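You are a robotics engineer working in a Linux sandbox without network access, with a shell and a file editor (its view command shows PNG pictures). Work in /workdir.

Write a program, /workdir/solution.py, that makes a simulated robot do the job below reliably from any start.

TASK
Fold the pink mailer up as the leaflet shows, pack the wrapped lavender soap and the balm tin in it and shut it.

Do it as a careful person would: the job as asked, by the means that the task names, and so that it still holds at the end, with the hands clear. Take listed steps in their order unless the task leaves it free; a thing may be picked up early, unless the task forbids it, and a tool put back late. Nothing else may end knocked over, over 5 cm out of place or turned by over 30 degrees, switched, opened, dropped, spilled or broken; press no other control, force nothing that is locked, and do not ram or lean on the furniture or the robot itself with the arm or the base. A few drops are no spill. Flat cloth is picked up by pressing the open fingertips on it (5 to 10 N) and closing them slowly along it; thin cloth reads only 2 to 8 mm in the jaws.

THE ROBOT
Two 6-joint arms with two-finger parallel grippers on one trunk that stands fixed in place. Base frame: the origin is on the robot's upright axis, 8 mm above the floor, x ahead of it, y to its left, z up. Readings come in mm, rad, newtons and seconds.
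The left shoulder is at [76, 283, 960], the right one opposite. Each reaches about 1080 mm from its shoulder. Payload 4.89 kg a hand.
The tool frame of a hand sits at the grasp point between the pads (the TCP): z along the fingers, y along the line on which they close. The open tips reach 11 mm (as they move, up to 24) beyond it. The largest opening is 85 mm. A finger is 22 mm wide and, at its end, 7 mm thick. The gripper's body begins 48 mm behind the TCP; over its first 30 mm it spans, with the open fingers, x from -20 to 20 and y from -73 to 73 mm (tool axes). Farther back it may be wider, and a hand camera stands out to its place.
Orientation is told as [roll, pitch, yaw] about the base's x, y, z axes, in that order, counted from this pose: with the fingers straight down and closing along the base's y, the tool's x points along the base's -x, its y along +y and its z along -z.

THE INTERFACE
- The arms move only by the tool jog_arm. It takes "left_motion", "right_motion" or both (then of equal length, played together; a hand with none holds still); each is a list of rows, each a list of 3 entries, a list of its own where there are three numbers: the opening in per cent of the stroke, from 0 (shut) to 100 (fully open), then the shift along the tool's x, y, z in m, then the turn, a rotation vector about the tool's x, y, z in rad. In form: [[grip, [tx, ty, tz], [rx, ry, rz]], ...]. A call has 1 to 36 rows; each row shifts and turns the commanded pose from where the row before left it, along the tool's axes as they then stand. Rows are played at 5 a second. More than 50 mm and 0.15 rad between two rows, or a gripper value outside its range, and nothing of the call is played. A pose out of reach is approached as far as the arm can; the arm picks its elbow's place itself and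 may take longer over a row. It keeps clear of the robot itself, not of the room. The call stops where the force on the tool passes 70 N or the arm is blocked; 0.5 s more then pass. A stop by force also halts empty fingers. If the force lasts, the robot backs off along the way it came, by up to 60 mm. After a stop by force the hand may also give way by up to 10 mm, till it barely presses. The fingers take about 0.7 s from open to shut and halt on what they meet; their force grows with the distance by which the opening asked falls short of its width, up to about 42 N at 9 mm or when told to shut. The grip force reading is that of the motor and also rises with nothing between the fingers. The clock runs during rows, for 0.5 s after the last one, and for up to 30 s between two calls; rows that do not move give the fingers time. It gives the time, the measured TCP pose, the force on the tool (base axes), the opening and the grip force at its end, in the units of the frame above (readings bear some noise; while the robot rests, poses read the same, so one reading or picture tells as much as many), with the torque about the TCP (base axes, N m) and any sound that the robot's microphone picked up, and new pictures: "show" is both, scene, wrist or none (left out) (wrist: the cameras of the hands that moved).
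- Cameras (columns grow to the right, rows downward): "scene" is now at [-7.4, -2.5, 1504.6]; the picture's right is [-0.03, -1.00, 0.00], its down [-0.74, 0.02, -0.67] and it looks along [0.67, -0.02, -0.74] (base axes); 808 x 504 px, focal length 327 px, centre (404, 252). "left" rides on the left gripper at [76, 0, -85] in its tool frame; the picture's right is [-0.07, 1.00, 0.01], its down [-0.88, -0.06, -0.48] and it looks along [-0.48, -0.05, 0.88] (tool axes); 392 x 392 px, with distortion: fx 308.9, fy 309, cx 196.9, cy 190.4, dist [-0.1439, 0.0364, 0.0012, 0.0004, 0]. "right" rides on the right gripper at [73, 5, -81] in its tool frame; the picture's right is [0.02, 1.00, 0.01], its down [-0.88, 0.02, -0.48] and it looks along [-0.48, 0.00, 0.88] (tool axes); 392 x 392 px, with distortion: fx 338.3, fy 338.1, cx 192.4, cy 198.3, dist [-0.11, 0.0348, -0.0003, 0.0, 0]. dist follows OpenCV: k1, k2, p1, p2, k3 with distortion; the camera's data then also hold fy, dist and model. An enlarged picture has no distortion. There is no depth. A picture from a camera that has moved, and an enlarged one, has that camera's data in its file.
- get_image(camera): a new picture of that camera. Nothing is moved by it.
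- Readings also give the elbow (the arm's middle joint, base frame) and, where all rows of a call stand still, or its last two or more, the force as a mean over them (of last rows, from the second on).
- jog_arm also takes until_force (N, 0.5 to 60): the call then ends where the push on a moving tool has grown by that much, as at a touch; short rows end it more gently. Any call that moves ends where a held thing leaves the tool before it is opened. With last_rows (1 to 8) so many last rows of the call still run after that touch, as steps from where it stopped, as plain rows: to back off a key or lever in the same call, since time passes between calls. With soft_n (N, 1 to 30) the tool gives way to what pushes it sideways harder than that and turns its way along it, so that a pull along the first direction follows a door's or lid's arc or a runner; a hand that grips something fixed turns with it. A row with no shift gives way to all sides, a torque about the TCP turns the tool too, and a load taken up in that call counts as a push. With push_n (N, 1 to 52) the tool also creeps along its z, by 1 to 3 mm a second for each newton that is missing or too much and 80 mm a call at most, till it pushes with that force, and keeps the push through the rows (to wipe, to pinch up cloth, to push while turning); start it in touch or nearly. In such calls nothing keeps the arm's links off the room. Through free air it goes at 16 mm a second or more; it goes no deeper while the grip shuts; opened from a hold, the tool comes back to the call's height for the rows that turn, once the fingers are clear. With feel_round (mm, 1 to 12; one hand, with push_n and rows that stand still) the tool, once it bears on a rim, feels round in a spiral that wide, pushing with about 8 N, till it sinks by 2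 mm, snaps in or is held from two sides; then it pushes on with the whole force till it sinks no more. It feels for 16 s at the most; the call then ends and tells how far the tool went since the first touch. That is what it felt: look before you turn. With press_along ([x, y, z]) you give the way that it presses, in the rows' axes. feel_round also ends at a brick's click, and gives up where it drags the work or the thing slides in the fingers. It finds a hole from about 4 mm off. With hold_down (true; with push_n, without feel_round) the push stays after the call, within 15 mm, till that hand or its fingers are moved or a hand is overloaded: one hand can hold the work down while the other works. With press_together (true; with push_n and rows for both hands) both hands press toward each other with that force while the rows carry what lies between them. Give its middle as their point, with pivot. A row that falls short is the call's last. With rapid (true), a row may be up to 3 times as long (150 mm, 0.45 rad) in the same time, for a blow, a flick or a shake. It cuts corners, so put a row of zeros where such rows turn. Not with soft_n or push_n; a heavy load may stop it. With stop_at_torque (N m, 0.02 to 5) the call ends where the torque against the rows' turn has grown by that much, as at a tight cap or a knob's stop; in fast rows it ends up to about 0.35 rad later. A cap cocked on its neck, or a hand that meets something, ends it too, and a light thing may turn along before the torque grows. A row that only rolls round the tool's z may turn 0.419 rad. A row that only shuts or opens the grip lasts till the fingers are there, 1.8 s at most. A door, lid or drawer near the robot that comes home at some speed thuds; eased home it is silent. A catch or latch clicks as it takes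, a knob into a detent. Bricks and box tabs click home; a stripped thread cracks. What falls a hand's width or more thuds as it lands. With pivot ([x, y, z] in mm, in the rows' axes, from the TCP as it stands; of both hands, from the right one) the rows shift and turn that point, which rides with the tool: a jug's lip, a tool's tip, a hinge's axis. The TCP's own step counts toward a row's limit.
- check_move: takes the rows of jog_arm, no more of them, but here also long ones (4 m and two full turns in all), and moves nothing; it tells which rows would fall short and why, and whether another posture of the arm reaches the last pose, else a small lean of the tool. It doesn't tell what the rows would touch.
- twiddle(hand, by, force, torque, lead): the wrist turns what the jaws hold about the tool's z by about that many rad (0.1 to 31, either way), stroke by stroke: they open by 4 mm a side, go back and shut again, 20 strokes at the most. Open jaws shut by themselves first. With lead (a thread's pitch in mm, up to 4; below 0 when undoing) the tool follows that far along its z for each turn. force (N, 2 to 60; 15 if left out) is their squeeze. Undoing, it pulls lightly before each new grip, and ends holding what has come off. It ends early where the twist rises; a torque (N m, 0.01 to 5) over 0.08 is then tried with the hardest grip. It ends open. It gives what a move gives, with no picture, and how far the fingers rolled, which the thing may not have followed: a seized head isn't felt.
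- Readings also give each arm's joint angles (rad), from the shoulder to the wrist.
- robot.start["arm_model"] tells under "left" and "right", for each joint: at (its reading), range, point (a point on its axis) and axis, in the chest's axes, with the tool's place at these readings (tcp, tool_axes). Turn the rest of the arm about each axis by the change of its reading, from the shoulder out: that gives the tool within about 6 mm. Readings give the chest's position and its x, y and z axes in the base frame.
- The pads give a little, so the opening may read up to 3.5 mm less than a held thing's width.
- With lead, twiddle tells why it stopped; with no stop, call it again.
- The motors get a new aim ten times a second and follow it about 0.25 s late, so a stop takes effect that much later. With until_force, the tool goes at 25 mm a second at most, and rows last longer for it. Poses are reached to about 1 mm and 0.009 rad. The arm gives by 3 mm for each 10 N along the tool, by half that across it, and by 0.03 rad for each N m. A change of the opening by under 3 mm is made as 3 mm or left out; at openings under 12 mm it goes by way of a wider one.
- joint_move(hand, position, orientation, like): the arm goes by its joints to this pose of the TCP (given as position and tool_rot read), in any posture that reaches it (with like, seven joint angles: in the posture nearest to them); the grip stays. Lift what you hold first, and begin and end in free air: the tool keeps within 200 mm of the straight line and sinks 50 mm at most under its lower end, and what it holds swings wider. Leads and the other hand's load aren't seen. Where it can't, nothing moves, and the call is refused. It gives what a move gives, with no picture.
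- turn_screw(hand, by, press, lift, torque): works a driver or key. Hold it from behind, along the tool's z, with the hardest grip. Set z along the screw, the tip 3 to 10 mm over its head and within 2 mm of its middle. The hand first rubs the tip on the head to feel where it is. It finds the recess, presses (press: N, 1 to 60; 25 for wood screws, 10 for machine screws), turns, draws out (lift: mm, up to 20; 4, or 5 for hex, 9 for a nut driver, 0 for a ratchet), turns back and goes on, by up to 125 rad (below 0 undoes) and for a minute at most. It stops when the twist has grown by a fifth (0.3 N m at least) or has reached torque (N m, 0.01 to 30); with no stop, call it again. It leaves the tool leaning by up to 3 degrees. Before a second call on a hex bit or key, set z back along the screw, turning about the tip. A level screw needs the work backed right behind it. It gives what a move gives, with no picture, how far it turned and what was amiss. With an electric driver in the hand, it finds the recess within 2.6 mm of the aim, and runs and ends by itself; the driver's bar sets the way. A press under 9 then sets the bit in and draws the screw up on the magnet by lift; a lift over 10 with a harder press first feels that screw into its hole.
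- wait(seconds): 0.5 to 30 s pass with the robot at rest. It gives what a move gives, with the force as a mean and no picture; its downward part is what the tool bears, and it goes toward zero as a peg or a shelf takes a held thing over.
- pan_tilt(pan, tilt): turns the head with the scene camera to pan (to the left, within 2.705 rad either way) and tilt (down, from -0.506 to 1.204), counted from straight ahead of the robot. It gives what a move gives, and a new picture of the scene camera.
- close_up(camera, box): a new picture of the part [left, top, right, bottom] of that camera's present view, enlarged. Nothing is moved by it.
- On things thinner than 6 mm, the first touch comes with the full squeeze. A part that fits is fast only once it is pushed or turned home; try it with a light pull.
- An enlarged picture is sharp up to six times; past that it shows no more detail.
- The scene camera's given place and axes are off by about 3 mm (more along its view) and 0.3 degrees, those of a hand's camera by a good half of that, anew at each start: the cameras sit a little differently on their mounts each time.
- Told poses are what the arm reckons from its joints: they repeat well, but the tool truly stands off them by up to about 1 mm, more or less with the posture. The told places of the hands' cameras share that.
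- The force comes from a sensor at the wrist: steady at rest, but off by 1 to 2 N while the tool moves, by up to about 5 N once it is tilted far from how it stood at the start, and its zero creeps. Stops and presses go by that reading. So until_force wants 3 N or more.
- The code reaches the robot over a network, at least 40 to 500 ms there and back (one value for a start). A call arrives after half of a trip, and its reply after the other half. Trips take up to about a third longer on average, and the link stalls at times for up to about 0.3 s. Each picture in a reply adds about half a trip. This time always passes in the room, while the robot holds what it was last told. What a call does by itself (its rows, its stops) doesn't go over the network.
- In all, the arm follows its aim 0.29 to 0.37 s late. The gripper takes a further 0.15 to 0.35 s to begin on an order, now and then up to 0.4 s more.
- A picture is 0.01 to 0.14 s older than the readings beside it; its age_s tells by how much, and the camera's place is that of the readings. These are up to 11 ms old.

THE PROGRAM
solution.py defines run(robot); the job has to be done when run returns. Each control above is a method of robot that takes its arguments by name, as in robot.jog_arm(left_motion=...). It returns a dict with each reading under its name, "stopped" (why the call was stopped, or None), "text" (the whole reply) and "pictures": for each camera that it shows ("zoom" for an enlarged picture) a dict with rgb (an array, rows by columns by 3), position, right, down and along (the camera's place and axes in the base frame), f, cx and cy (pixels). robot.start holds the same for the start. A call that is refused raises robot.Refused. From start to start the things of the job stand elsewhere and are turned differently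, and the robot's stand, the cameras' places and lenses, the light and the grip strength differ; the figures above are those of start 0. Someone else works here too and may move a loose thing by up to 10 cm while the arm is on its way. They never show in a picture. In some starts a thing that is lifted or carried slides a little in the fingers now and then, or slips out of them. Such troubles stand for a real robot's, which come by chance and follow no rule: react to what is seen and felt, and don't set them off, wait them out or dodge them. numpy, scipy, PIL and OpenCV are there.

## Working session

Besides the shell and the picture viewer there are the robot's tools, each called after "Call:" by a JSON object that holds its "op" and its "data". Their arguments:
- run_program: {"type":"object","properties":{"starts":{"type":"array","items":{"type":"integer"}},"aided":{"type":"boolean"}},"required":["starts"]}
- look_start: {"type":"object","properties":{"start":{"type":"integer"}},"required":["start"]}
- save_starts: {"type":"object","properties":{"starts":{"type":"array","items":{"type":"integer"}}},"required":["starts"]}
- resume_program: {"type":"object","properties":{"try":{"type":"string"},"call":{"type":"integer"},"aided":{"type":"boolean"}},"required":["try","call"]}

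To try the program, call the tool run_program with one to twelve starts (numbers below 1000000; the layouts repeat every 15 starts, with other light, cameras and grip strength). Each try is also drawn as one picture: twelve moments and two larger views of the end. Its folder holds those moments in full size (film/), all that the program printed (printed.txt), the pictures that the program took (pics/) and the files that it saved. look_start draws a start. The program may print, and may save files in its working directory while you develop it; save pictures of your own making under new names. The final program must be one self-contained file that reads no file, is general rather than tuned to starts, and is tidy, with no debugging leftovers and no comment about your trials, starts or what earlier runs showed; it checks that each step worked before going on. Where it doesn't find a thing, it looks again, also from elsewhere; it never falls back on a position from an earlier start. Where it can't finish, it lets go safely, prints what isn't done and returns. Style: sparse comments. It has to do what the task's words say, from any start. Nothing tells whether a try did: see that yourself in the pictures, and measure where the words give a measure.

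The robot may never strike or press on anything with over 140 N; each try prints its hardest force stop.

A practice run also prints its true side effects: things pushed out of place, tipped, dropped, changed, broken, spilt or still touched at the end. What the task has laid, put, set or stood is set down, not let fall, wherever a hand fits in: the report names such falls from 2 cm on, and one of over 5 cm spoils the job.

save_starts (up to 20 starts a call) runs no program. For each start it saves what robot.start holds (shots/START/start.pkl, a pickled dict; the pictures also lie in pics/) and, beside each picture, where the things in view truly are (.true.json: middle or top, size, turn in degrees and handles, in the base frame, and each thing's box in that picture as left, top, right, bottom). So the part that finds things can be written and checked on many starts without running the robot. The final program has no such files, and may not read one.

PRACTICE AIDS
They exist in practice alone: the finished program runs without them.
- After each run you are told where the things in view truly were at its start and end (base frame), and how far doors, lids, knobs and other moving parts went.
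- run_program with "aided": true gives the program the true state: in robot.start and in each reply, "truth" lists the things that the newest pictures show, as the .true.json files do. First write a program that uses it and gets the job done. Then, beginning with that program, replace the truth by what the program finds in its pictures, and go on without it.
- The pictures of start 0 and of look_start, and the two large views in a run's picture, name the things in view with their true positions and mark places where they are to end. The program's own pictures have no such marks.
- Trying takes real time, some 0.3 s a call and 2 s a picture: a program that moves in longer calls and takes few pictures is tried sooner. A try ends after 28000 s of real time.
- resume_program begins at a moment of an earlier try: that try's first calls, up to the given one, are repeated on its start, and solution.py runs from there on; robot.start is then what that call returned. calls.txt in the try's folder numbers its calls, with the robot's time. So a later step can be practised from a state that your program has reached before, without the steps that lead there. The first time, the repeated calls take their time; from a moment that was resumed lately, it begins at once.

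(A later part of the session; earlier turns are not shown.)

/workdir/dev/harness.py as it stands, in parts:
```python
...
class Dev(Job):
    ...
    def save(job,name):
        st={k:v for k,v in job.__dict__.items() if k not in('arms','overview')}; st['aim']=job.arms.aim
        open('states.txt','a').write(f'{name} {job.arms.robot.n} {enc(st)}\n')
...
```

Call:
{"op": "run_program", "data": {"starts": [300,302,304,305,307,309,310,312,313,314]}}

```text
start 300: the program ran to its end; ended at 818 s after 353 calls; force stops 0; side effects: none; picture: runs/062_start300/film.png
truly, at the start (base frame, mm): pink mailer middle [801.0, 145.0, 734.0], turned 147.0 degrees; wrapped lavender soap middle [742.0, 341.0, 743.0], turned 17.0 degrees; pink mailer inside top [798.0, 141.0, 735.0], turned 147.0 degrees; balm tin middle [716.0, -221.0, 741.0], turned 176.0 degrees; hair tonic bottle middle [696.0, -408.0, 807.0], turned 156.0 degrees; toothpaste tube middle [821.0, -373.0, 812.0], turned 33.0 degrees; pink mailer tuck flap middle [661.0, -71.0, 734.0], turned to -0.0 degrees (shut 90.0, open 0.0); pink mailer left lid wing middle [794.0, -59.0, 734.0], turned to 0.0 degrees (shut 90.0, open 0.0); pink mailer right inner wall middle [637.0, 250.0, 734.0], turned to 0.0 degrees (shut 90.0, open 0.0); pink mailer right front ear middle [751.0, 280.0, 734.0], turned to -0.0 degrees (shut 90.0, open 0.0); pink mailer lid middle [706.0, -2.0, 734.0], turned to -0.0 degrees (shut 90.0, open 0.0); pink mailer right wall top middle [666.0, 231.0, 734.0], turned to 0.0 degrees (shut 90.0, open 0.0); pink mailer right outer wall middle [696.0, 213.0, 734.0], turned to -0.0 degrees (shut 90.0, open 0.0); pink mailer right lid wing middle [617.0, 55.0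, 734.0], turned to 0.0 degrees (shut 90.0, open 0.0); pink mailer left back ear middle [850.0, 10.0, 734.0], turned to 0.0 degrees (shut 90.0, open 0.0)
truly, at the end (base frame, mm): pink mailer middle [678.0, 77.0, 734.0], turned -89.0 degrees; wrapped lavender soap middle [685.0, 92.0, 746.0], turned 1.0 degrees; hair tonic bottle middle [696.0, -408.0, 807.0], turned 156.0 degrees
truly, parts that move: pink mailer tuck flap turns from 90 (shut) to 0 (open) degrees: -0 at the start, -0.1 to 118.4 on the way, 89.2 at the end; pink mailer left lid wing turns from 90 (shut) to 0 (open) degrees: 0 at the start, 0 to 156.1 on the way, 89 at the end; pink mailer right inner wall turns from 90 (shut) to 0 (open) degrees: 0 at the start, -0.3 to 109.7 on the way, 89.2 at the end; pink mailer right front ear turns from 90 (shut) to 0 (open) degrees: -0 at the start, -78.9 to 155.9 on the way, 89.5 at the end; pink mailer lid turns from 90 (shut) to 0 (open) degrees: -0 at the start, -17.6 to 90.4 on the way, 90.4 at the end; pink mailer right wall top turns from 90 (shut) to 0 (open) degrees: 0 at the start, -0.3 to 98.8 on the way, 90.1 at the end; pink mailer right outer wall turns from 90 (shut) to 0 (open) degrees: -0 at the start, -0 to 90.4 on the way, 89.6 at the end; pink mailer right lid wing turns from 90 (shut) to 0 (open) degrees: 0 at the start, -1.5 to 152.4 on the way, 89 at the end
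The mailer is folded, packed and shut.

start 302: the program ran to its end; ended at 775 s after 353 calls; force stops 0; side effects: none; picture: runs/062_start302/film.png
truly, at the start (base frame, mm): pink mailer middle [827.0, 41.0, 742.0], turned 30.0 degrees; wrapped lavender soap middle [930.0, 285.0, 750.0], turned 39.0 degrees; pink mailer inside top [825.0, 44.0, 744.0], turned 30.0 degrees; balm tin middle [884.0, -280.0, 750.0], turned 74.0 degrees; pink mailer tuck flap middle [700.0, 264.0, 742.0], turned to -0.0 degrees (shut 90.0, open 0.0); pink mailer lid middle [741.0, 192.0, 742.0], turned to -0.0 degrees (shut 90.0, open 0.0); pink mailer right lid wing middle [832.0, 245.0, 742.0], turned to 0.0 degrees (shut 90.0, open 0.0); pink mailer left lid wing middle [649.0, 141.0, 742.0], turned to -0.0 degrees (shut 90.0, open 0.0); pink mailer left front ear middle [770.0, -91.0, 742.0], turned to -0.0 degrees (shut 90.0, open 0.0); pink mailer left inner wall middle [659.0, -55.0, 742.0], turned to -0.0 degrees (shut 90.0, open 0.0); pink mailer left wall top middle [688.0, -38.0, 742.0], turned to -0.0 degrees (shut 90.0, open 0.0); pink mailer left outer wall middle [719.0, -21.0, 742.0], turned to -0.0 degrees (shut 90.0, open 0.0); pink mailer back wall middle [784.0, 117.0, 742.0], turned to -0.0 degrees (shut 90.0, open 0.0); pink mailer right back ear middle [884.0, 173.0, 742.0], turned to 0.0 degrees (shut 90.0, open 0.0); pink mailer left back ear middle [684.0, 59.0, 742.0], turned to 0.0 degrees (shut 90.0, open 0.0); pink mailer front wall middle [871.0, -36.0, 742.0], turned to 0.0 degrees (shut 90.0, open 0.0)
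truly, at the end (base frame, mm): pink mailer middle [781.0, 45.0, 742.0], turned -90.0 degrees; wrapped lavender soap middle [785.0, 60.0, 753.0], turned -1.0 degrees
truly, parts that move: pink mailer tuck flap turns from 90 (shut) to 0 (open) degrees: -0 at the start, -0 to 118.6 on the way, 89 at the end; pink mailer lid turns from 90 (shut) to 0 (open) degrees: -0 at the start, -19.1 to 90.6 on the way, 90.6 at the end; pink mailer right lid wing turns from 90 (shut) to 0 (open) degrees: 0 at the start, -0.5 to 150.9 on the way, 89 at the end; pink mailer left lid wing turns from 90 (shut) to 0 (open) degrees: -0 at the start, -0 to 155.8 on the way, 89 at the end; pink mailer left front ear turns from 90 (shut) to 0 (open) degrees: -0 at the start, -78.9 to 157.3 on the way, 89.5 at the end; pink mailer left inner wall turns from 90 (shut) to 0 (open) degrees: -0 at the start, -0 to 110.7 on the way, 90.3 at the end; pink mailer left wall top turns from 90 (shut) to 0 (open) degrees: -0 at the start, -0 to 99.6 on the way, 89.1 at the end; pink mailer left outer wall turns from 90 (shut) to 0 (open) degrees: -0 at the start, -1.9 to 90.4 on the way, 89.6 at the end
The mailer is folded, packed and shut.

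start 304: the program ran to its end; ended at 747 s after 360 calls; force stops 0; side effects: none; picture: runs/062_start304/film.png
truly, at the start (base frame, mm): pink mailer middle [773.0, 40.0, 750.0], turned -129.0 degrees; wrapped lavender soap middle [978.0, 254.0, 759.0], turned 159.0 degrees; pink mailer inside top [776.0, 38.0, 752.0], turned -129.0 degrees; balm tin middle [767.0, -295.0, 757.0], turned 25.0 degrees; pink mailer right inner wall middle [651.0, -111.0, 750.0], turned to 0.0 degrees (shut 90.0, open 0.0); pink mailer right wall top middle [673.0, -84.0, 750.0], turned to 0.0 degrees (shut 90.0, open 0.0); pink mailer right outer wall middle [695.0, -57.0, 750.0], turned to -0.0 degrees (shut 90.0, open 0.0); pink mailer right front ear middle [633.0, 5.0, 750.0], turned to -0.0 degrees (shut 90.0, open 0.0); pink mailer left front ear middle [778.0, 184.0, 750.0], turned to -0.0 degrees (shut 90.0, open 0.0); pink mailer front wall middle [705.0, 95.0, 750.0], turned to 0.0 degrees (shut 90.0, open 0.0); pink mailer right back ear middle [769.0, -104.0, 750.0], turned to 0.0 degrees (shut 90.0, open 0.0); pink mailer left outer wall middle [851.0, 138.0, 750.0], turned to -0.0 degrees (shut 90.0, open 0.0); pink mailer right lid wing middle [843.0, -151.0, 750.0], turned to 0.0 degrees (shut 90.0, open 0.0); pink mailer left wall top middle [873.0, 165.0, 750.0], turned to 0.0 degrees (shut 90.0, open 0.0); pink mailer left inner wall middle [895.0, 191.0, 750.0], turned to 0.0 degrees (shut 90.0, open 0.0)
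truly, at the end (base frame, mm): pink mailer middle [716.0, -13.0, 750.0], turned -99.0 degrees; wrapped lavender soap middle [725.0, 2.0, 762.0], turned 171.0 degrees; pink mailer inside top [720.0, -14.0, 752.0], turned -99.0 degrees
truly, parts that move: pink mailer right inner wall turns from 90 (shut) to 0 (open) degrees: 0 at the start, 0 to 110.7 on the way, 92.2 at the end; pink mailer right wall top turns from 90 (shut) to 0 (open) degrees: 0 at the start, 0 to 99.5 on the way, 87.1 at the end; pink mailer right outer wall turns from 90 (shut) to 0 (open) degrees: -0 at the start, -0 to 90.4 on the way, 89.6 at the end; pink mailer right front ear turns from 90 (shut) to 0 (open) degrees: -0 at the start, -78.9 to 155.6 on the way, 89.5 at the end; pink mailer left front ear turns from 90 (shut) to 0 (open) degrees: -0 at the start, -78.9 to 159.3 on the way, 89.5 at the end; pink mailer front wall turns from 90 (shut) to 0 (open) degrees: 0 at the start, 0 to 162.5 on the way, 89.4 at the end; pink mailer right back ear turns from 90 (shut) to 0 (open) degrees: 0 at the start, -75.6 to 156.7 on the way, 89.5 at the end; pink mailer left outer wall turns from 90 (shut) to 0 (open) degrees: -0 at the start, -0 to 90.4 on the way, 89.6 at the end
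The mailer is folded, packed and shut.

start 305: the program ran to its end; ended at 809 s after 336 calls; force stops 0; side effects: none; picture: runs/062_start305/film.png
truly, at the start (base frame, mm): pink mailer middle [819.0, -48.0, 749.0], turned 153.0 degrees; wrapped lavender soap middle [808.0, -388.0, 758.0], turned 39.0 degrees; pink mailer inside top [817.0, -51.0, 751.0], turned 153.0 degrees; balm tin middle [905.0, 284.0, 756.0], turned 108.0 degrees; bath salt jar middle [763.0, 417.0, 818.0], turned -59.0 degrees; pink mailer right front ear middle [756.0, 82.0, 749.0], turned to -0.0 degrees (shut 90.0, open 0.0); pink mailer right inner wall middle [646.0, 41.0, 749.0], turned to 0.0 degrees (shut 90.0, open 0.0); pink mailer right wall top middle [676.0, 25.0, 749.0], turned to 0.0 degrees (shut 90.0, open 0.0); pink mailer right outer wall middle [707.0, 9.0, 749.0], turned to -0.0 degrees (shut 90.0, open 0.0)
truly, at the end (base frame, mm): pink mailer middle [689.0, -55.0, 749.0], turned -87.0 degrees; pink mailer inside top [693.0, -55.0, 751.0], turned -87.0 degrees; balm tin middle [707.0, -14.0, 759.0], turned 118.0 degrees; bath salt jar middle [763.0, 417.0, 818.0], turned -59.0 degrees
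truly, parts that move: pink mailer right front ear turns from 90 (shut) to 0 (open) degrees: -0 at the start, -78.9 to 158.3 on the way, 89.5 at the end; pink mailer right inner wall turns from 90 (shut) to 0 (open) degrees: 0 at the start, 0 to 109.9 on the way, 89.8 at the end; pink mailer right wall top turns from 90 (shut) to 0 (open) degrees: 0 at the start, -0.1 to 99.2 on the way, 89.6 at the end; pink mailer right outer wall turns from 90 (shut) to 0 (open) degrees: -0 at the start, -0 to 90.4 on the way, 89.6 at the end; pink mailer back wall turns from 90 (shut) to 0 (open) degrees: -0 at the start, -0 to 162.7 on the way, 91 at the end; pink mailer front wall turns from 90 (shut) to 0 (open) degrees: 0 at the start, 0 to 162 on the way, 89.4 at the end; pink mailer left back ear turns from 90 (shut) to 0 (open) degrees: 0 at the start, -77.9 to 158.7 on the way, 89.5 at the end; pink mailer lid turns from 90 (shut) to 0 (open) degrees: -0 at the start, -19.2 to 90.8 on the way, 90.8 at the end
The mailer is folded, packed and shut.

start 307: the program ran to its end; ended at 810 s after 344 calls; force stops 0; side effects: none; picture: runs/062_start307/film.png
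truly, at the start (base frame, mm): pink mailer middle [755.0, 5.0, 737.0], turned -117.0 degrees; wrapped lavender soap middle [760.0, -286.0, 745.0], turned -40.0 degrees; pink mailer inside top [759.0, 3.0, 738.0], turned -117.0 degrees; balm tin middle [770.0, 277.0, 745.0], turned 2.0 degrees; pink mailer left front ear middle [730.0, 147.0, 737.0], turned to -0.0 degrees (shut 90.0, open 0.0); toothpaste tube middle [712.0, 481.0, 815.0], turned 157.0 degrees; pink mailer left inner wall middle [843.0, 178.0, 737.0], turned to 0.0 degrees (shut 90.0, open 0.0); pink mailer left wall top middle [827.0, 148.0, 737.0], turned to 0.0 degrees (shut 90.0, open 0.0); pink mailer left outer wall middle [812.0, 116.0, 737.0], turned to -0.0 degrees (shut 90.0, open 0.0); dry shampoo can middle [777.0, -513.0, 830.0], turned 172.0 degrees; pink mailer front wall middle [677.0, 44.0, 737.0], turned to 0.0 degrees (shut 90.0, open 0.0); pink mailer right inner wall middle [667.0, -168.0, 737.0], turned to 0.0 degrees (shut 90.0, open 0.0); pink mailer right wall top middle [683.0, -138.0, 737.0], turned to 0.0 degrees (shut 90.0, open 0.0); pink mailer left back ear middle [884.0, 68.0, 737.0], turned to 0.0 degrees (shut 90.0, open 0.0); pink mailer right outer wall middle [699.0, -107.0, 737.0], turned to -0.0 degrees (shut 90.0, open 0.0); pink mailer right back ear middle [781.0, -137.0, 737.0], turned to 0.0 degrees (shut 90.0, open 0.0)
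truly, at the end (base frame, mm): pink mailer middle [703.0, 5.0, 737.0], turned -90.0 degrees; balm tin middle [718.0, 46.0, 748.0], turned 12.0 degrees; toothpaste tube middle [712.0, 481.0, 815.0], turned 157.0 degrees; dry shampoo can middle [777.0, -513.0, 830.0], turned 172.0 degrees
truly, parts that move: pink mailer left front ear turns from 90 (shut) to 0 (open) degrees: -0 at the start, -78.9 to 156.8 on the way, 89.5 at the end; pink mailer left inner wall turns from 90 (shut) to 0 (open) degrees: 0 at the start, 0 to 109.9 on the way, 88.4 at the end; pink mailer left wall top turns from 90 (shut) to 0 (open) degrees: 0 at the start, 0 to 99.5 on the way, 91 at the end; pink mailer left outer wall turns from 90 (shut) to 0 (open) degrees: -0 at the start, -0 to 90.4 on the way, 89.6 at the end; pink mailer front wall turns from 90 (shut) to 0 (open) degrees: 0 at the start, 0 to 161.8 on the way, 89.3 at the end; pink mailer right inner wall turns from 90 (shut) to 0 (open) degrees: 0 at the start, 0 to 109.8 on the way, 87.5 at the end; pink mailer right wall top turns from 90 (shut) to 0 (open) degrees: 0 at the start, -0.3 to 98.9 on the way, 91.9 at the end; pink mailer left back ear turns from 90 (shut) to 0 (open) degrees: 0 at the start, -77.6 to 156.3 on the way, 89.5 at the end
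The mailer is folded, packed and shut.

start 309: the program ran to its end; ended at 806 s after 365 calls; force stops 0; side effects: none; picture: runs/062_start309/film.png
truly, at the start (base frame, mm): pink mailer middle [770.0, 288.0, 741.0], turned -145.0 degrees; wrapped lavender soap middle [748.0, 490.0, 750.0], turned 106.0 degrees; pink mailer inside top [772.0, 285.0, 743.0], turned -145.0 degrees; balm tin middle [711.0, -285.0, 749.0], turned -4.0 degrees; pink mailer right front ear middle [626.0, 292.0, 741.0], turned to -0.0 degrees (shut 90.0, open 0.0); pink mailer front wall middle [719.0, 360.0, 741.0], turned to 0.0 degrees (shut 90.0, open 0.0); pink mailer right inner wall middle [611.0, 176.0, 741.0], turned to 0.0 degrees (shut 90.0, open 0.0); pink mailer right wall top middle [639.0, 196.0, 741.0], turned to 0.0 degrees (shut 90.0, open 0.0); pink mailer right outer wall middle [668.0, 216.0, 741.0], turned to -0.0 degrees (shut 90.0, open 0.0); pink mailer right back ear middle [726.0, 151.0, 741.0], turned to 0.0 degrees (shut 90.0, open 0.0); pink mailer right lid wing middle [785.0, 85.0, 741.0], turned to 0.0 degrees (shut 90.0, open 0.0); pink mailer left front ear middle [813.0, 425.0, 741.0], turned to -0.0 degrees (shut 90.0, open 0.0); shoe spray can middle [872.0, -247.0, 817.0], turned -104.0 degrees
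truly, at the end (base frame, mm): pink mailer middle [674.0, 224.0, 741.0], turned -84.0 degrees; wrapped lavender soap middle [680.0, 243.0, 753.0], turned -174.0 degrees; pink mailer inside top [678.0, 225.0, 743.0], turned -84.0 degrees; pink mailer left wall top middle [663.0, 314.0, 804.0], turned to 93.6 degrees (shut 90.0, open 0.0); pink mailer left front ear middle [632.0, 310.0, 772.0], turned to 89.5 degrees (shut 90.0, open 0.0); pink mailer left outer wall middle [663.0, 317.0, 773.0], turned to 89.6 degrees (shut 90.0, open 0.0); pink mailer left lid wing middle [665.0, 306.0, 779.0], turned to 89.0 degrees (shut 90.0, open 0.0); pink mailer left inner wall middle [664.0, 310.0, 773.0], turned to 85.7 degrees (shut 90.0, open 0.0); pink mailer left back ear middle [694.0, 317.0, 771.0], turned to 89.5 degrees (shut 90.0, open 0.0)
truly, parts that move: pink mailer right front ear turns from 90 (shut) to 0 (open) degrees: -0 at the start, -78.9 to 154.8 on the way, 89.5 at the end; pink mailer front wall turns from 90 (shut) to 0 (open) degrees: 0 at the start, 0 to 162.1 on the way, 89.2 at the end; pink mailer right inner wall turns from 90 (shut) to 0 (open) degrees: 0 at the start, 0 to 102.4 on the way, 91.4 at the end; pink mailer right wall top turns from 90 (shut) to 0 (open) degrees: 0 at the start, -0.3 to 98.6 on the way, 87.9 at the end; pink mailer right outer wall turns from 90 (shut) to 0 (open) degrees: -0 at the start, -0.1 to 90.4 on the way, 89.6 at the end; pink mailer right back ear turns from 90 (shut) to 0 (open) degrees: 0 at the start, -78.2 to 156.6 on the way, 89.5 at the end; pink mailer right lid wing turns from 90 (shut) to 0 (open) degrees: 0 at the start, -1.5 to 157.4 on the way, 89.1 at the end; pink mailer left front ear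 turns from 90 (shut) to 0 (open) degrees: -0 at the start, -78.9 to 160.1 on the way, 89.5 at the end
The mailer is folded, packed and shut.

start 310: the program ran to its end; ended at 729 s after 326 calls; force stops 0; side effects: none; picture: runs/062_start310/film.png
truly, at the start (base frame, mm): pink mailer middle [874.0, -4.0, 736.0], turned 91.0 degrees; wrapped lavender soap middle [951.0, 375.0, 746.0], turned -110.0 degrees; pink mailer inside top [870.0, -4.0, 738.0], turned 91.0 degrees; balm tin middle [801.0, -282.0, 744.0], turned -33.0 degrees; pink mailer left lid wing middle [702.0, -113.0, 736.0], turned to 0.0 degrees (shut 90.0, open 0.0); pink mailer tuck flap middle [617.0, -10.0, 736.0], turned to -0.0 degrees (shut 90.0, open 0.0); pink mailer right lid wing middle [696.0, 97.0, 736.0], turned to 0.0 degrees (shut 90.0, open 0.0); pink mailer lid middle [699.0, -8.0, 736.0], turned to -0.0 degrees (shut 90.0, open 0.0); pink mailer right back ear middle [784.0, 109.0, 736.0], turned to 0.0 degrees (shut 90.0, open 0.0); pink mailer left back ear middle [790.0, -121.0, 736.0], turned to 0.0 degrees (shut 90.0, open 0.0); pink mailer right inner wall middle [869.0, 190.0, 736.0], turned to 0.0 degrees (shut 90.0, open 0.0); pink mailer right wall top middle [870.0, 156.0, 736.0], turned to 0.0 degrees (shut 90.0, open 0.0); pink mailer back wall middle [785.0, -6.0, 736.0], turned to -0.0 degrees (shut 90.0, open 0.0); pink mailer right outer wall middle [871.0, 121.0, 736.0], turned to -0.0 degrees (shut 90.0, open 0.0)
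truly, at the end (base frame, mm): pink mailer middle [772.0, -3.0, 736.0], turned -94.0 degrees; wrapped lavender soap middle [781.0, 14.0, 749.0], turned 177.0 degrees
truly, parts that move: pink mailer left lid wing turns from 90 (shut) to 0 (open) degrees: 0 at the start, -0.1 to 158.6 on the way, 89 at the end; pink mailer tuck flap turns from 90 (shut) to 0 (open) degrees: -0 at the start, -0 to 118.2 on the way, 89.8 at the end; pink mailer right lid wing turns from 90 (shut) to 0 (open) degrees: 0 at the start, -1.4 to 157.1 on the way, 89 at the end; pink mailer lid turns from 90 (shut) to 0 (open) degrees: -0 at the start, -17.2 to 89.8 on the way, 89.8 at the end; pink mailer right back ear turns from 90 (shut) to 0 (open) degrees: 0 at the start, -77.3 to 153.8 on the way, 89.5 at the end; pink mailer left back ear turns from 90 (shut) to 0 (open) degrees: 0 at the start, -77.3 to 155 on the way, 89.5 at the end; pink mailer right inner wall turns from 90 (shut) to 0 (open) degrees: 0 at the start, 0 to 100 on the way, 92.7 at the end; pink mailer right wall top turns from 90 (shut) to 0 (open) degrees: 0 at the start, 0 to 98.9 on the way, 86.6 at the end
The mailer is folded, packed and shut.

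start 312: the program ran to its end; ended at 732 s after 310 calls; force stops 0; side effects: none; picture: runs/062_start312/film.png
truly, at the start (base frame, mm): pink mailer middle [781.0, -121.0, 740.0], turned -112.0 degrees; wrapped lavender soap middle [1040.0, 276.0, 749.0], turned -90.0 degrees; pink mailer inside top [785.0, -123.0, 742.0], turned -112.0 degrees; balm tin middle [904.0, -405.0, 748.0], turned 15.0 degrees; pink mailer right inner wall middle [710.0, -302.0, 740.0], turned to 0.0 degrees (shut 90.0, open 0.0); pink mailer right wall top middle [722.0, -270.0, 740.0], turned to 0.0 degrees (shut 90.0, open 0.0); pink mailer right front ear middle [658.0, -196.0, 740.0], turned to -0.0 degrees (shut 90.0, open 0.0); pink mailer right outer wall middle [735.0, -238.0, 740.0], turned to -0.0 degrees (shut 90.0, open 0.0); pink mailer right back ear middle [819.0, -260.0, 740.0], turned to 0.0 degrees (shut 90.0, open 0.0); pink mailer front wall middle [700.0, -89.0, 740.0], turned to 0.0 degrees (shut 90.0, open 0.0)
truly, at the end (base frame, mm): pink mailer middle [739.0, -113.0, 740.0], turned -90.0 degrees; wrapped lavender soap middle [747.0, -95.0, 752.0], turned 0.0 degrees
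truly, parts that move: pink mailer right inner wall turns from 90 (shut) to 0 (open) degrees: 0 at the start, 0 to 110.6 on the way, 90.1 at the end; pink mailer right wall top turns from 90 (shut) to 0 (open) degrees: 0 at the start, 0 to 99.3 on the way, 89.3 at the end; pink mailer right front ear turns from 90 (shut) to 0 (open) degrees: -0 at the start, -78.9 to 155.9 on the way, 89.5 at the end; pink mailer right outer wall turns from 90 (shut) to 0 (open) degrees: -0 at the start, -0 to 90.4 on the way, 89.6 at the end; pink mailer right back ear turns from 90 (shut) to 0 (open) degrees: 0 at the start, -77 to 154.4 on the way, 89.5 at the end; pink mailer front wall turns from 90 (shut) to 0 (open) degrees: 0 at the start, 0 to 162.2 on the way, 89.3 at the end; pink mailer left outer wall turns from 90 (shut) to 0 (open) degrees: -0 at the start, -0 to 90.4 on the way, 89.6 at the end; pink mailer left front ear turns from 90 (shut) to 0 (open) degrees: -0 at the start, -78.9 to 155.5 on the way, 89.5 at the end
The mailer is folded, packed and shut.

start 313: the program ran to its end; ended at 809 s after 346 calls; force stops 0; side effects: none; picture: runs/062_start313/film.png
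truly, at the start (base frame, mm): pink mailer middle [741.0, 118.0, 735.0], turned -84.0 degrees; wrapped lavender soap middle [732.0, -189.0, 743.0], turned 122.0 degrees; pink mailer inside top [745.0, 118.0, 737.0], turned -84.0 degrees; balm tin middle [868.0, 316.0, 742.0], turned -11.0 degrees; shoe spray can middle [763.0, -377.0, 811.0], turned 122.0 degrees; pink mailer left front ear middle [643.0, 223.0, 735.0], turned to -0.0 degrees (shut 90.0, open 0.0); pink mailer left inner wall middle [720.0, 311.0, 735.0], turned to 0.0 degrees (shut 90.0, open 0.0); pink mailer left wall top middle [724.0, 277.0, 735.0], turned to 0.0 degrees (shut 90.0, open 0.0); pink mailer left outer wall middle [728.0, 242.0, 735.0], turned to -0.0 degrees (shut 90.0, open 0.0); pink mailer front wall middle [654.0, 109.0, 735.0], turned to 0.0 degrees (shut 90.0, open 0.0); pink mailer right inner wall middle [762.0, -75.0, 735.0], turned to 0.0 degrees (shut 90.0, open 0.0); pink mailer left back ear middle [815.0, 241.0, 735.0], turned to 0.0 degrees (shut 90.0, open 0.0); pink mailer right wall top middle [758.0, -41.0, 735.0], turned to 0.0 degrees (shut 90.0, open 0.0); pink mailer right front ear middle [667.0, -6.0, 735.0], turned to -0.0 degrees (shut 90.0, open 0.0); pink mailer right outer wall middle [754.0, -6.0, 735.0], turned to -0.0 degrees (shut 90.0, open 0.0); pink mailer back wall middle [829.0, 127.0, 735.0], turned to -0.0 degrees (shut 90.0, open 0.0)
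truly, at the end (base frame, mm): pink mailer middle [701.0, 90.0, 735.0], turned -90.0 degrees; pink mailer inside top [705.0, 90.0, 737.0], turned -90.0 degrees; balm tin middle [722.0, 127.0, 745.0], turned -10.0 degrees
truly, parts that move: pink mailer left front ear turns from 90 (shut) to 0 (open) degrees: -0 at the start, -78.9 to 155.9 on the way, 89.5 at the end; pink mailer left inner wall turns from 90 (shut) to 0 (open) degrees: 0 at the start, 0 to 99.5 on the way, 85.5 at the end; pink mailer left wall top turns from 90 (shut) to 0 (open) degrees: 0 at the start, 0 to 99.6 on the way, 94.9 at the end; pink mailer left outer wall turns from 90 (shut) to 0 (open) degrees: -0 at the start, -0 to 90.4 on the way, 89.6 at the end; pink mailer front wall turns from 90 (shut) to 0 (open) degrees: 0 at the start, 0 to 162 on the way, 89.3 at the end; pink mailer right inner wall turns from 90 (shut) to 0 (open) degrees: 0 at the start, 0 to 109.7 on the way, 91.8 at the end; pink mailer left back ear turns from 90 (shut) to 0 (open) degrees: 0 at the start, -78 to 155 on the way, 89.5 at the end; pink mailer right wall top turns from 90 (shut) to 0 (open) degrees: 0 at the start, -0.3 to 99.2 on the way, 87.5 at the end
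The mailer is folded, packed and shut.

start 314: the program ran to its end; ended at 822 s after 348 calls; force stops 0; side effects: none; picture: runs/062_start314/film.png
truly, at the start (base frame, mm): pink mailer middle [755.0, 26.0, 734.0], turned -126.0 degrees; wrapped lavender soap middle [664.0, 301.0, 743.0], turned 139.0 degrees; pink mailer inside top [758.0, 24.0, 736.0], turned -126.0 degrees; balm tin middle [976.0, -238.0, 741.0], turned 168.0 degrees; shampoo bottle middle [642.0, 490.0, 815.0], turned 126.0 degrees; hair tonic bottle middle [759.0, 487.0, 808.0], turned -94.0 degrees; pink mailer left front ear middle [751.0, 170.0, 734.0], turned to -0.0 degrees (shut 90.0, open 0.0); pink mailer left inner wall middle [868.0, 184.0, 734.0], turned to 0.0 degrees (shut 90.0, open 0.0); pink mailer left wall top middle [848.0, 156.0, 734.0], turned to 0.0 degrees (shut 90.0, open 0.0); pink mailer front wall middle [683.0, 77.0, 734.0], turned to 0.0 degrees (shut 90.0, open 0.0); pink mailer left outer wall middle [827.0, 128.0, 734.0], turned to -0.0 degrees (shut 90.0, open 0.0)
truly, at the end (base frame, mm): pink mailer middle [683.0, 3.0, 734.0], turned -82.0 degrees; wrapped lavender soap middle [689.0, 21.0, 746.0], turned -172.0 degrees; shampoo bottle middle [642.0, 490.0, 815.0], turned 126.0 degrees; hair tonic bottle middle [759.0, 487.0, 808.0], turned -94.0 degrees
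truly, parts that move: pink mailer left front ear turns from 90 (shut) to 0 (open) degrees: -0 at the start, -78.9 to 155.3 on the way, 89.5 at the end; pink mailer left inner wall turns from 90 (shut) to 0 (open) degrees: 0 at the start, 0 to 99.4 on the way, 84.5 at the end; pink mailer left wall top turns from 90 (shut) to 0 (open) degrees: 0 at the start, 0 to 99 on the way, 94.8 at the end; pink mailer front wall turns from 90 (shut) to 0 (open) degrees: 0 at the start, 0 to 161.8 on the way, 89.3 at the end; pink mailer left outer wall turns from 90 (shut) to 0 (open) degrees: -0 at the start, -0 to 90.4 on the way, 89.6 at the end; pink mailer right back ear turns from 90 (shut) to 0 (open) degrees: 0 at the start, -74.5 to 155.9 on the way, 89.5 at the end; pink mailer right outer wall turns from 90 (shut) to 0 (open) degrees: -0 at the start, -0.2 to 90.4 on the way, 89.6 at the end; pink mailer back wall turns from 90 (shut) to 0 (open) degrees: -0 at the start, -0 to 162.6 on the way, 91 at the end
The mailer is folded, packed and shut.
```

```bash
cd /workdir; python3 - <<'E'
import glob
from PIL import Image, ImageDraw
W=Image.new('RGB',(1600,960))
for i,d in enumerate(sorted(glob.glob('/workdir/runs/062*'))):
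    fs=[f for f in sorted(glob.glob(d+'/pics/*zoom.png')) if Image.open(f).size==(808,504)]
    for k,f in enumerate(fs[-2:]):
        im=Image.open(f).crop((184,150,624,480)).resize((320,240),Image.LANCZOS); ImageDraw.Draw(im).text((4,4),d[-3:],fill='yellow')
        W.paste(im,(i%5*320,(i//5*2+k)*240))
W.save('/tmp/s.png')
E
cmp solution.py bak/final_062.py && grep -n 'open(\|print(\|note\|import ' solution.py; grep -n '#' solution.py | cut -c1-150
```

```text
2:from collections import namedtuple
3:from contextlib import suppress
4:from functools import partial
6:import cv2
7:import numpy as np
8:from scipy import optimize
9:from scipy.spatial.transform import Rotation
1309:        print("The mailer is folded, packed and shut.")
1313:        print(f"Stopped, as {trouble}. Not done: {', '.join(name for name, _ in steps) or 'parking the hands'}.")
16:# Corners of the shut fingertips, from the middle of their end.
156:                # Any stop also takes the pressure off a hand that only holds.
220:# The mailer in its own frame: x to its right, y toward the lid, z up from the table (mm).
231:# A panel turns against its parent about the line from its last corner to its first.
284:# Rough size, and the footprint for a length and width of 1.
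715:# Pairs of fingertip places in facing inside corners of the flat blank; between them it follows any slide or turn.
740:                # The tips brush the table, but pass just over its edge.
787:# The least angles at which folded panels must rest for the next step to work.
990:            # Low and rising fingers let the tabs ride over the floor.
1077:        # The lid is led forward from the first, or the fingertip would slip up the flap.
```

View /tmp/s.png

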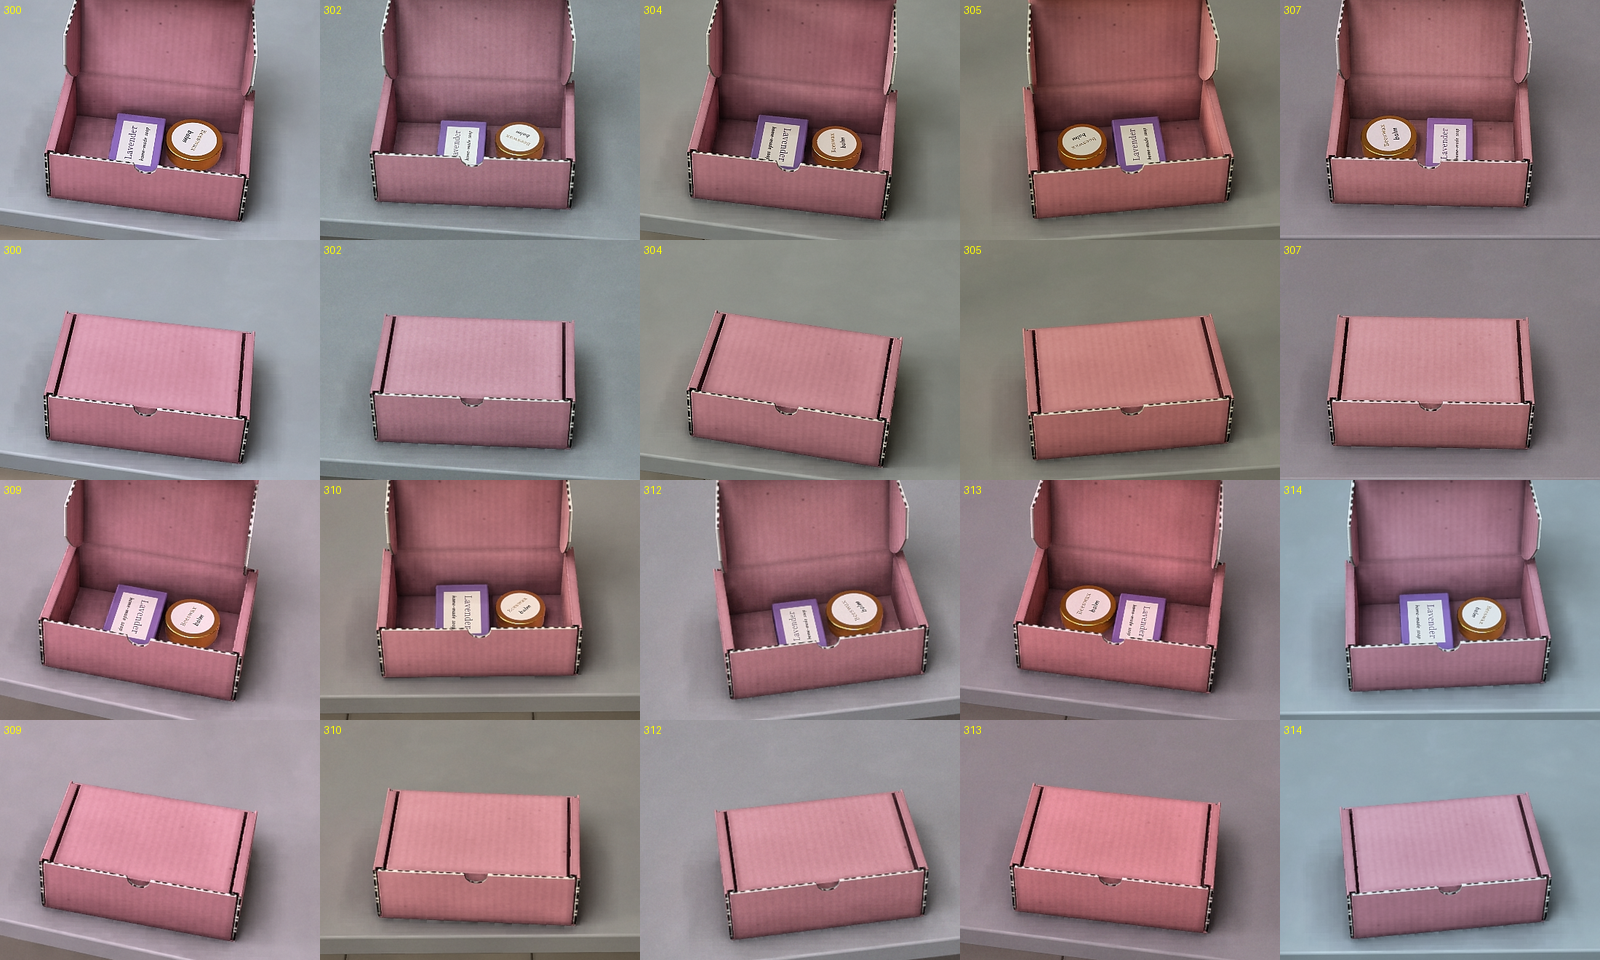

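Call:
{"op": "run_program", "data": {"starts": [451,453,456,458,461]}}

```text
start 451: the program ran to its end; ended at 636 s after 312 calls; force stops 0; side effects: none; picture: runs/063_start451/film.png
truly, at the start (base frame, mm): pink mailer middle [761.0, 19.0, 732.0], turned -135.0 degrees; wrapped lavender soap middle [875.0, 333.0, 740.0], turned -176.0 degrees; pink mailer inside top [764.0, 16.0, 734.0], turned -135.0 degrees; balm tin middle [941.0, -371.0, 740.0], turned -143.0 degrees; pink mailer right lid wing middle [810.0, -179.0, 732.0], turned to 0.0 degrees (shut 90.0, open 0.0); pink mailer right back ear middle [741.0, -123.0, 732.0], turned to 0.0 degrees (shut 90.0, open 0.0); pink mailer right inner wall middle [624.0, -118.0, 732.0], turned to 0.0 degrees (shut 90.0, open 0.0); pink mailer right wall top middle [648.0, -94.0, 732.0], turned to 0.0 degrees (shut 90.0, open 0.0); pink mailer right outer wall middle [673.0, -69.0, 732.0], turned to -0.0 degrees (shut 90.0, open 0.0); bath salt jar middle [1007.0, -511.0, 801.0], turned 108.0 degrees; pink mailer tuck flap middle [943.0, -163.0, 732.0], turned to -0.0 degrees (shut 90.0, open 0.0); pink mailer lid middle [884.0, -105.0, 732.0], turned to -0.0 degrees (shut 90.0, open 0.0); pink mailer back wall middle [823.0, -43.0, 732.0], turned to -0.0 degrees (shut 90.0, open 0.0); pink mailer right front ear middle [619.0, -1.0, 732.0], turned to -0.0 degrees (shut 90.0, open 0.0)
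truly, at the end (base frame, mm): pink mailer middle [725.0, -9.0, 732.0], turned -97.0 degrees; wrapped lavender soap middle [732.0, 5.0, 743.0], turned 173.0 degrees
truly, parts that move: pink mailer right lid wing turns from 90 (shut) to 0 (open) degrees: 0 at the start, -1.5 to 153.3 on the way, 89 at the end; pink mailer right back ear turns from 90 (shut) to 0 (open) degrees: 0 at the start, -72 to 155.3 on the way, 89.5 at the end; pink mailer right inner wall turns from 90 (shut) to 0 (open) degrees: 0 at the start, 0 to 109.8 on the way, 90.7 at the end; pink mailer right wall top turns from 90 (shut) to 0 (open) degrees: 0 at the start, 0 to 99.6 on the way, 88.6 at the end; pink mailer right outer wall turns from 90 (shut) to 0 (open) degrees: -0 at the start, -0 to 90.4 on the way, 89.6 at the end; pink mailer tuck flap turns from 90 (shut) to 0 (open) degrees: -0 at the start, -0 to 116.1 on the way, 89.4 at the end; pink mailer lid turns from 90 (shut) to 0 (open) degrees: -0 at the start, -19.4 to 90.2 on the way, 90.2 at the end; pink mailer back wall turns from 90 (shut) to 0 (open) degrees: -0 at the start, -0 to 162.7 on the way, 91 at the end
The mailer is folded, packed and shut.

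start 453: the program ran to its end; ended at 749 s after 355 calls; force stops 0; side effects: none; picture: runs/063_start453/film.png
truly, at the start (base frame, mm): pink mailer middle [751.0, -35.0, 744.0], turned -119.0 degrees; wrapped lavender soap middle [719.0, 285.0, 752.0], turned 59.0 degrees; pink mailer inside top [755.0, -37.0, 746.0], turned -119.0 degrees; balm tin middle [683.0, -391.0, 752.0], turned 176.0 degrees; hair tonic bottle middle [666.0, 473.0, 818.0], turned 71.0 degrees; hair gel tube middle [700.0, -565.0, 825.0], turned 43.0 degrees; pink mailer left front ear middle [731.0, 108.0, 744.0], turned to -0.0 degrees (shut 90.0, open 0.0); pink mailer right inner wall middle [657.0, -204.0, 744.0], turned to 0.0 degrees (shut 90.0, open 0.0); pink mailer right wall top middle [674.0, -174.0, 744.0], turned to 0.0 degrees (shut 90.0, open 0.0); pink mailer right back ear middle [771.0, -177.0, 744.0], turned to 0.0 degrees (shut 90.0, open 0.0); pink mailer left inner wall middle [845.0, 135.0, 744.0], turned to 0.0 degrees (shut 90.0, open 0.0); pink mailer left wall top middle [829.0, 105.0, 744.0], turned to 0.0 degrees (shut 90.0, open 0.0); pink mailer right outer wall middle [691.0, -144.0, 744.0], turned to -0.0 degrees (shut 90.0, open 0.0); pink mailer right lid wing middle [853.0, -211.0, 744.0], turned to 0.0 degrees (shut 90.0, open 0.0); pink mailer left outer wall middle [812.0, 75.0, 744.0], turned to -0.0 degrees (shut 90.0, open 0.0); pink mailer front wall middle [675.0, 8.0, 744.0], turned to 0.0 degrees (shut 90.0, open 0.0)
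truly, at the end (base frame, mm): pink mailer middle [676.0, -28.0, 744.0], turned -88.0 degrees; wrapped lavender soap middle [684.0, -12.0, 755.0], turned 2.0 degrees; hair tonic bottle middle [666.0, 473.0, 818.0], turned 71.0 degrees; hair gel tube middle [700.0, -565.0, 825.0], turned 43.0 degrees
truly, parts that move: pink mailer left front ear turns from 90 (shut) to 0 (open) degrees: -0 at the start, -78.9 to 155.8 on the way, 89.5 at the end; pink mailer right inner wall turns from 90 (shut) to 0 (open) degrees: 0 at the start, 0 to 110.6 on the way, 91.5 at the end; pink mailer right wall top turns from 90 (shut) to 0 (open) degrees: 0 at the start, 0 to 99.2 on the way, 87.8 at the end; pink mailer right back ear turns from 90 (shut) to 0 (open) degrees: 0 at the start, -74.3 to 151.6 on the way, 89.5 at the end; pink mailer left inner wall turns from 90 (shut) to 0 (open) degrees: 0 at the start, 0 to 109.3 on the way, 90.5 at the end; pink mailer left wall top turns from 90 (shut) to 0 (open) degrees: 0 at the start, -0.3 to 99.5 on the way, 88.8 at the end; pink mailer right outer wall turns from 90 (shut) to 0 (open) degrees: -0 at the start, -0 to 90.4 on the way, 89.6 at the end; pink mailer right lid wing turns from 90 (shut) to 0 (open) degrees: 0 at the start, -1.5 to 152.6 on the way, 89 at the end
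The mailer is folded, packed and shut.

start 456: the program ran to its end; ended at 718 s after 346 calls; force stops 0; side effects: none; picture: runs/063_start456/film.png
truly, at the start (base frame, mm): pink mailer middle [775.0, -53.0, 737.0], turned -125.0 degrees; wrapped lavender soap middle [802.0, 195.0, 745.0], turned -179.0 degrees; pink mailer inside top [778.0, -55.0, 738.0], turned -125.0 degrees; balm tin middle [718.0, -358.0, 745.0], turned -175.0 degrees; pink mailer right inner wall middle [664.0, -212.0, 737.0], turned to 0.0 degrees (shut 90.0, open 0.0); pink mailer left front ear middle [770.0, 91.0, 737.0], turned to -0.0 degrees (shut 90.0, open 0.0); pink mailer right wall top middle [684.0, -184.0, 737.0], turned to 0.0 degrees (shut 90.0, open 0.0); pink mailer right outer wall middle [704.0, -155.0, 737.0], turned to -0.0 degrees (shut 90.0, open 0.0); pink mailer front wall middle [703.0, -2.0, 737.0], turned to 0.0 degrees (shut 90.0, open 0.0); pink mailer right front ear middle [638.0, -97.0, 737.0], turned to -0.0 degrees (shut 90.0, open 0.0); pink mailer right back ear middle [780.0, -197.0, 737.0], turned to 0.0 degrees (shut 90.0, open 0.0); pink mailer left outer wall middle [847.0, 50.0, 737.0], turned to -0.0 degrees (shut 90.0, open 0.0); pink mailer left wall top middle [867.0, 79.0, 737.0], turned to 0.0 degrees (shut 90.0, open 0.0); pink mailer left inner wall middle [886.0, 107.0, 737.0], turned to 0.0 degrees (shut 90.0, open 0.0); toilet roll middle [746.0, -593.0, 784.0], turned 112.0 degrees; pink mailer right lid wing middle [858.0, -239.0, 737.0], turned to 0.0 degrees (shut 90.0, open 0.0)
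truly, at the end (base frame, mm): pink mailer middle [675.0, -48.0, 737.0], turned -86.0 degrees; wrapped lavender soap middle [679.0, -32.0, 748.0], turned -176.0 degrees; pink mailer inside top [679.0, -47.0, 738.0], turned -86.0 degrees; toilet roll middle [746.0, -593.0, 784.0], turned 112.0 degrees
truly, parts that move: pink mailer right inner wall turns from 90 (shut) to 0 (open) degrees: 0 at the start, 0 to 110.5 on the way, 91.3 at the end; pink mailer left front ear turns from 90 (shut) to 0 (open) degrees: -0 at the start, -78.9 to 157.6 on the way, 89.5 at the end; pink mailer right wall top turns from 90 (shut) to 0 (open) degrees: 0 at the start, 0 to 98.9 on the way, 88 at the end; pink mailer right outer wall turns from 90 (shut) to 0 (open) degrees: -0 at the start, -0 to 90.4 on the way, 89.6 at the end; pink mailer front wall turns from 90 (shut) to 0 (open) degrees: 0 at the start, 0 to 161.8 on the way, 89.3 at the end; pink mailer right front ear turns from 90 (shut) to 0 (open) degrees: -0 at the start, -78.9 to 154.5 on the way, 89.5 at the end; pink mailer right back ear turns from 90 (shut) to 0 (open) degrees: 0 at the start, -76 to 154 on the way, 89.5 at the end; pink mailer left outer wall turns from 90 (shut) to 0 (open) degrees: -0 at the start, -0 to 90.4 on the way, 89.6 at the end
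The mailer is folded, packed and shut.

start 458: the program ran to its end; ended at 706 s after 329 calls; force stops 0; side effects: none; picture: runs/063_start458/film.png
truly, at the start (base frame, mm): pink mailer middle [766.0, 23.0, 750.0], turned -51.0 degrees; wrapped lavender soap middle [806.0, 481.0, 758.0], turned -15.0 degrees; pink mailer inside top [769.0, 26.0, 752.0], turned -51.0 degrees; balm tin middle [909.0, -300.0, 758.0], turned -141.0 degrees; pink mailer left inner wall middle [644.0, 174.0, 750.0], turned to -0.0 degrees (shut 90.0, open 0.0); pink mailer left wall top middle [666.0, 147.0, 750.0], turned to -0.0 degrees (shut 90.0, open 0.0); pink mailer left back ear middle [762.0, 167.0, 750.0], turned to 0.0 degrees (shut 90.0, open 0.0); pink mailer left outer wall middle [688.0, 120.0, 750.0], turned to -0.0 degrees (shut 90.0, open 0.0); pink mailer left lid wing middle [836.0, 215.0, 750.0], turned to 0.0 degrees (shut 90.0, open 0.0); pink mailer left front ear middle [627.0, 58.0, 750.0], turned to -0.0 degrees (shut 90.0, open 0.0)
truly, at the end (base frame, mm): pink mailer middle [715.0, 32.0, 750.0], turned -84.0 degrees; wrapped lavender soap middle [721.0, 54.0, 761.0], turned 7.0 degrees; pink mailer inside top [718.0, 33.0, 752.0], turned -84.0 degrees
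truly, parts that move: pink mailer left inner wall turns from 90 (shut) to 0 (open) degrees: -0 at the start, -0 to 100.3 on the way, 91.9 at the end; pink mailer left wall top turns from 90 (shut) to 0 (open) degrees: -0 at the start, -0 to 99.1 on the way, 87.4 at the end; pink mailer left back ear turns from 90 (shut) to 0 (open) degrees: 0 at the start, -68.9 to 156.7 on the way, 89.5 at the end; pink mailer left outer wall turns from 90 (shut) to 0 (open) degrees: -0 at the start, -0 to 90.4 on the way, 89.6 at the end; pink mailer left lid wing turns from 90 (shut) to 0 (open) degrees: 0 at the start, 0 to 149.8 on the way, 89 at the end; pink mailer left front ear turns from 90 (shut) to 0 (open) degrees: -0 at the start, -78.9 to 151.6 on the way, 89.5 at the end; pink mailer right front ear turns from 90 (shut) to 0 (open) degrees: -0 at the start, -78.9 to 159.3 on the way, 89.5 at the end; pink mailer front wall turns from 90 (shut) to 0 (open) degrees: 0 at the start, 0 to 162.1 on the way, 89.5 at the end
The mailer is folded, packed and shut.

start 461: the program ran to its end; ended at 754 s after 339 calls; force stops 0; side effects: none; picture: runs/063_start461/film.png
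truly, at the start (base frame, mm): pink mailer middle [729.0, -45.0, 749.0], turned -108.0 degrees; wrapped lavender soap middle [897.0, 231.0, 758.0], turned -105.0 degrees; pink mailer inside top [733.0, -46.0, 750.0], turned -108.0 degrees; balm tin middle [892.0, -300.0, 757.0], turned 137.0 degrees; pink mailer right inner wall middle [667.0, -229.0, 749.0], turned to 0.0 degrees (shut 90.0, open 0.0); pink mailer right wall top middle [678.0, -197.0, 749.0], turned to 0.0 degrees (shut 90.0, open 0.0); pink mailer left inner wall middle [790.0, 139.0, 749.0], turned to 0.0 degrees (shut 90.0, open 0.0); pink mailer left front ear middle [683.0, 92.0, 749.0], turned to -0.0 degrees (shut 90.0, open 0.0); pink mailer right outer wall middle [689.0, -163.0, 749.0], turned to -0.0 degrees (shut 90.0, open 0.0); pink mailer left wall top middle [779.0, 107.0, 749.0], turned to 0.0 degrees (shut 90.0, open 0.0); pink mailer right back ear middle [775.0, -181.0, 749.0], turned to 0.0 degrees (shut 90.0, open 0.0); pink mailer right front ear middle [610.0, -127.0, 749.0], turned to -0.0 degrees (shut 90.0, open 0.0); pink mailer left outer wall middle [768.0, 74.0, 749.0], turned to -0.0 degrees (shut 90.0, open 0.0); pink mailer right lid wing middle [861.0, -200.0, 749.0], turned to 0.0 degrees (shut 90.0, open 0.0); pink mailer front wall middle [645.0, -17.0, 749.0], turned to 0.0 degrees (shut 90.0, open 0.0); pink mailer left back ear middle [847.0, 37.0, 749.0], turned to 0.0 degrees (shut 90.0, open 0.0)
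truly, at the end (base frame, mm): pink mailer middle [702.0, -41.0, 749.0], turned -93.0 degrees; wrapped lavender soap middle [703.0, -22.0, 761.0], turned 179.0 degrees
truly, parts that move: pink mailer right inner wall turns from 90 (shut) to 0 (open) degrees: 0 at the start, 0 to 111.4 on the way, 93.3 at the end; pink mailer right wall top turns from 90 (shut) to 0 (open) degrees: 0 at the start, 0 to 99.4 on the way, 86.1 at the end; pink mailer left inner wall turns from 90 (shut) to 0 (open) degrees: 0 at the start, 0 to 110 on the way, 86 at the end; pink mailer left front ear turns from 90 (shut) to 0 (open) degrees: -0 at the start, -78.9 to 157 on the way, 89.5 at the end; pink mailer right outer wall turns from 90 (shut) to 0 (open) degrees: -0 at the start, -0 to 90.4 on the way, 89.6 at the end; pink mailer left wall top turns from 90 (shut) to 0 (open) degrees: 0 at the start, -0.3 to 98.7 on the way, 93.3 at the end; pink mailer right back ear turns from 90 (shut) to 0 (open) degrees: 0 at the start, -75.6 to 155.8 on the way, 89.5 at the end; pink mailer right front ear turns from 90 (shut) to 0 (open) degrees: -0 at the start, -78.9 to 154.8 on the way, 89.5 at the end
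The mailer is folded, packed and shut.
```

```bash
cd /workdir && python3 - <<'E'
import glob
from PIL import Image, ImageDraw
W=Image.new('RGB',(1600,480))
for i,d in enumerate(sorted(glob.glob('/workdir/runs/063*'))):
    fs=[f for f in sorted(glob.glob(d+'/pics/*zoom.png')) if Image.open(f).size==(808,504)]
    for k,f in enumerate(fs[-2:]):
        im=Image.open(f).crop((184,150,624,480)).resize((320,240),Image.LANCZOS); ImageDraw.Draw(im).text((4,4),d[-3:],fill='yellow')
        W.paste(im,(i%5*320,k*240))
W.save('/tmp/s.png')
E
cmp solution.py bak/final_062.py && echo same
```

```text
same
```

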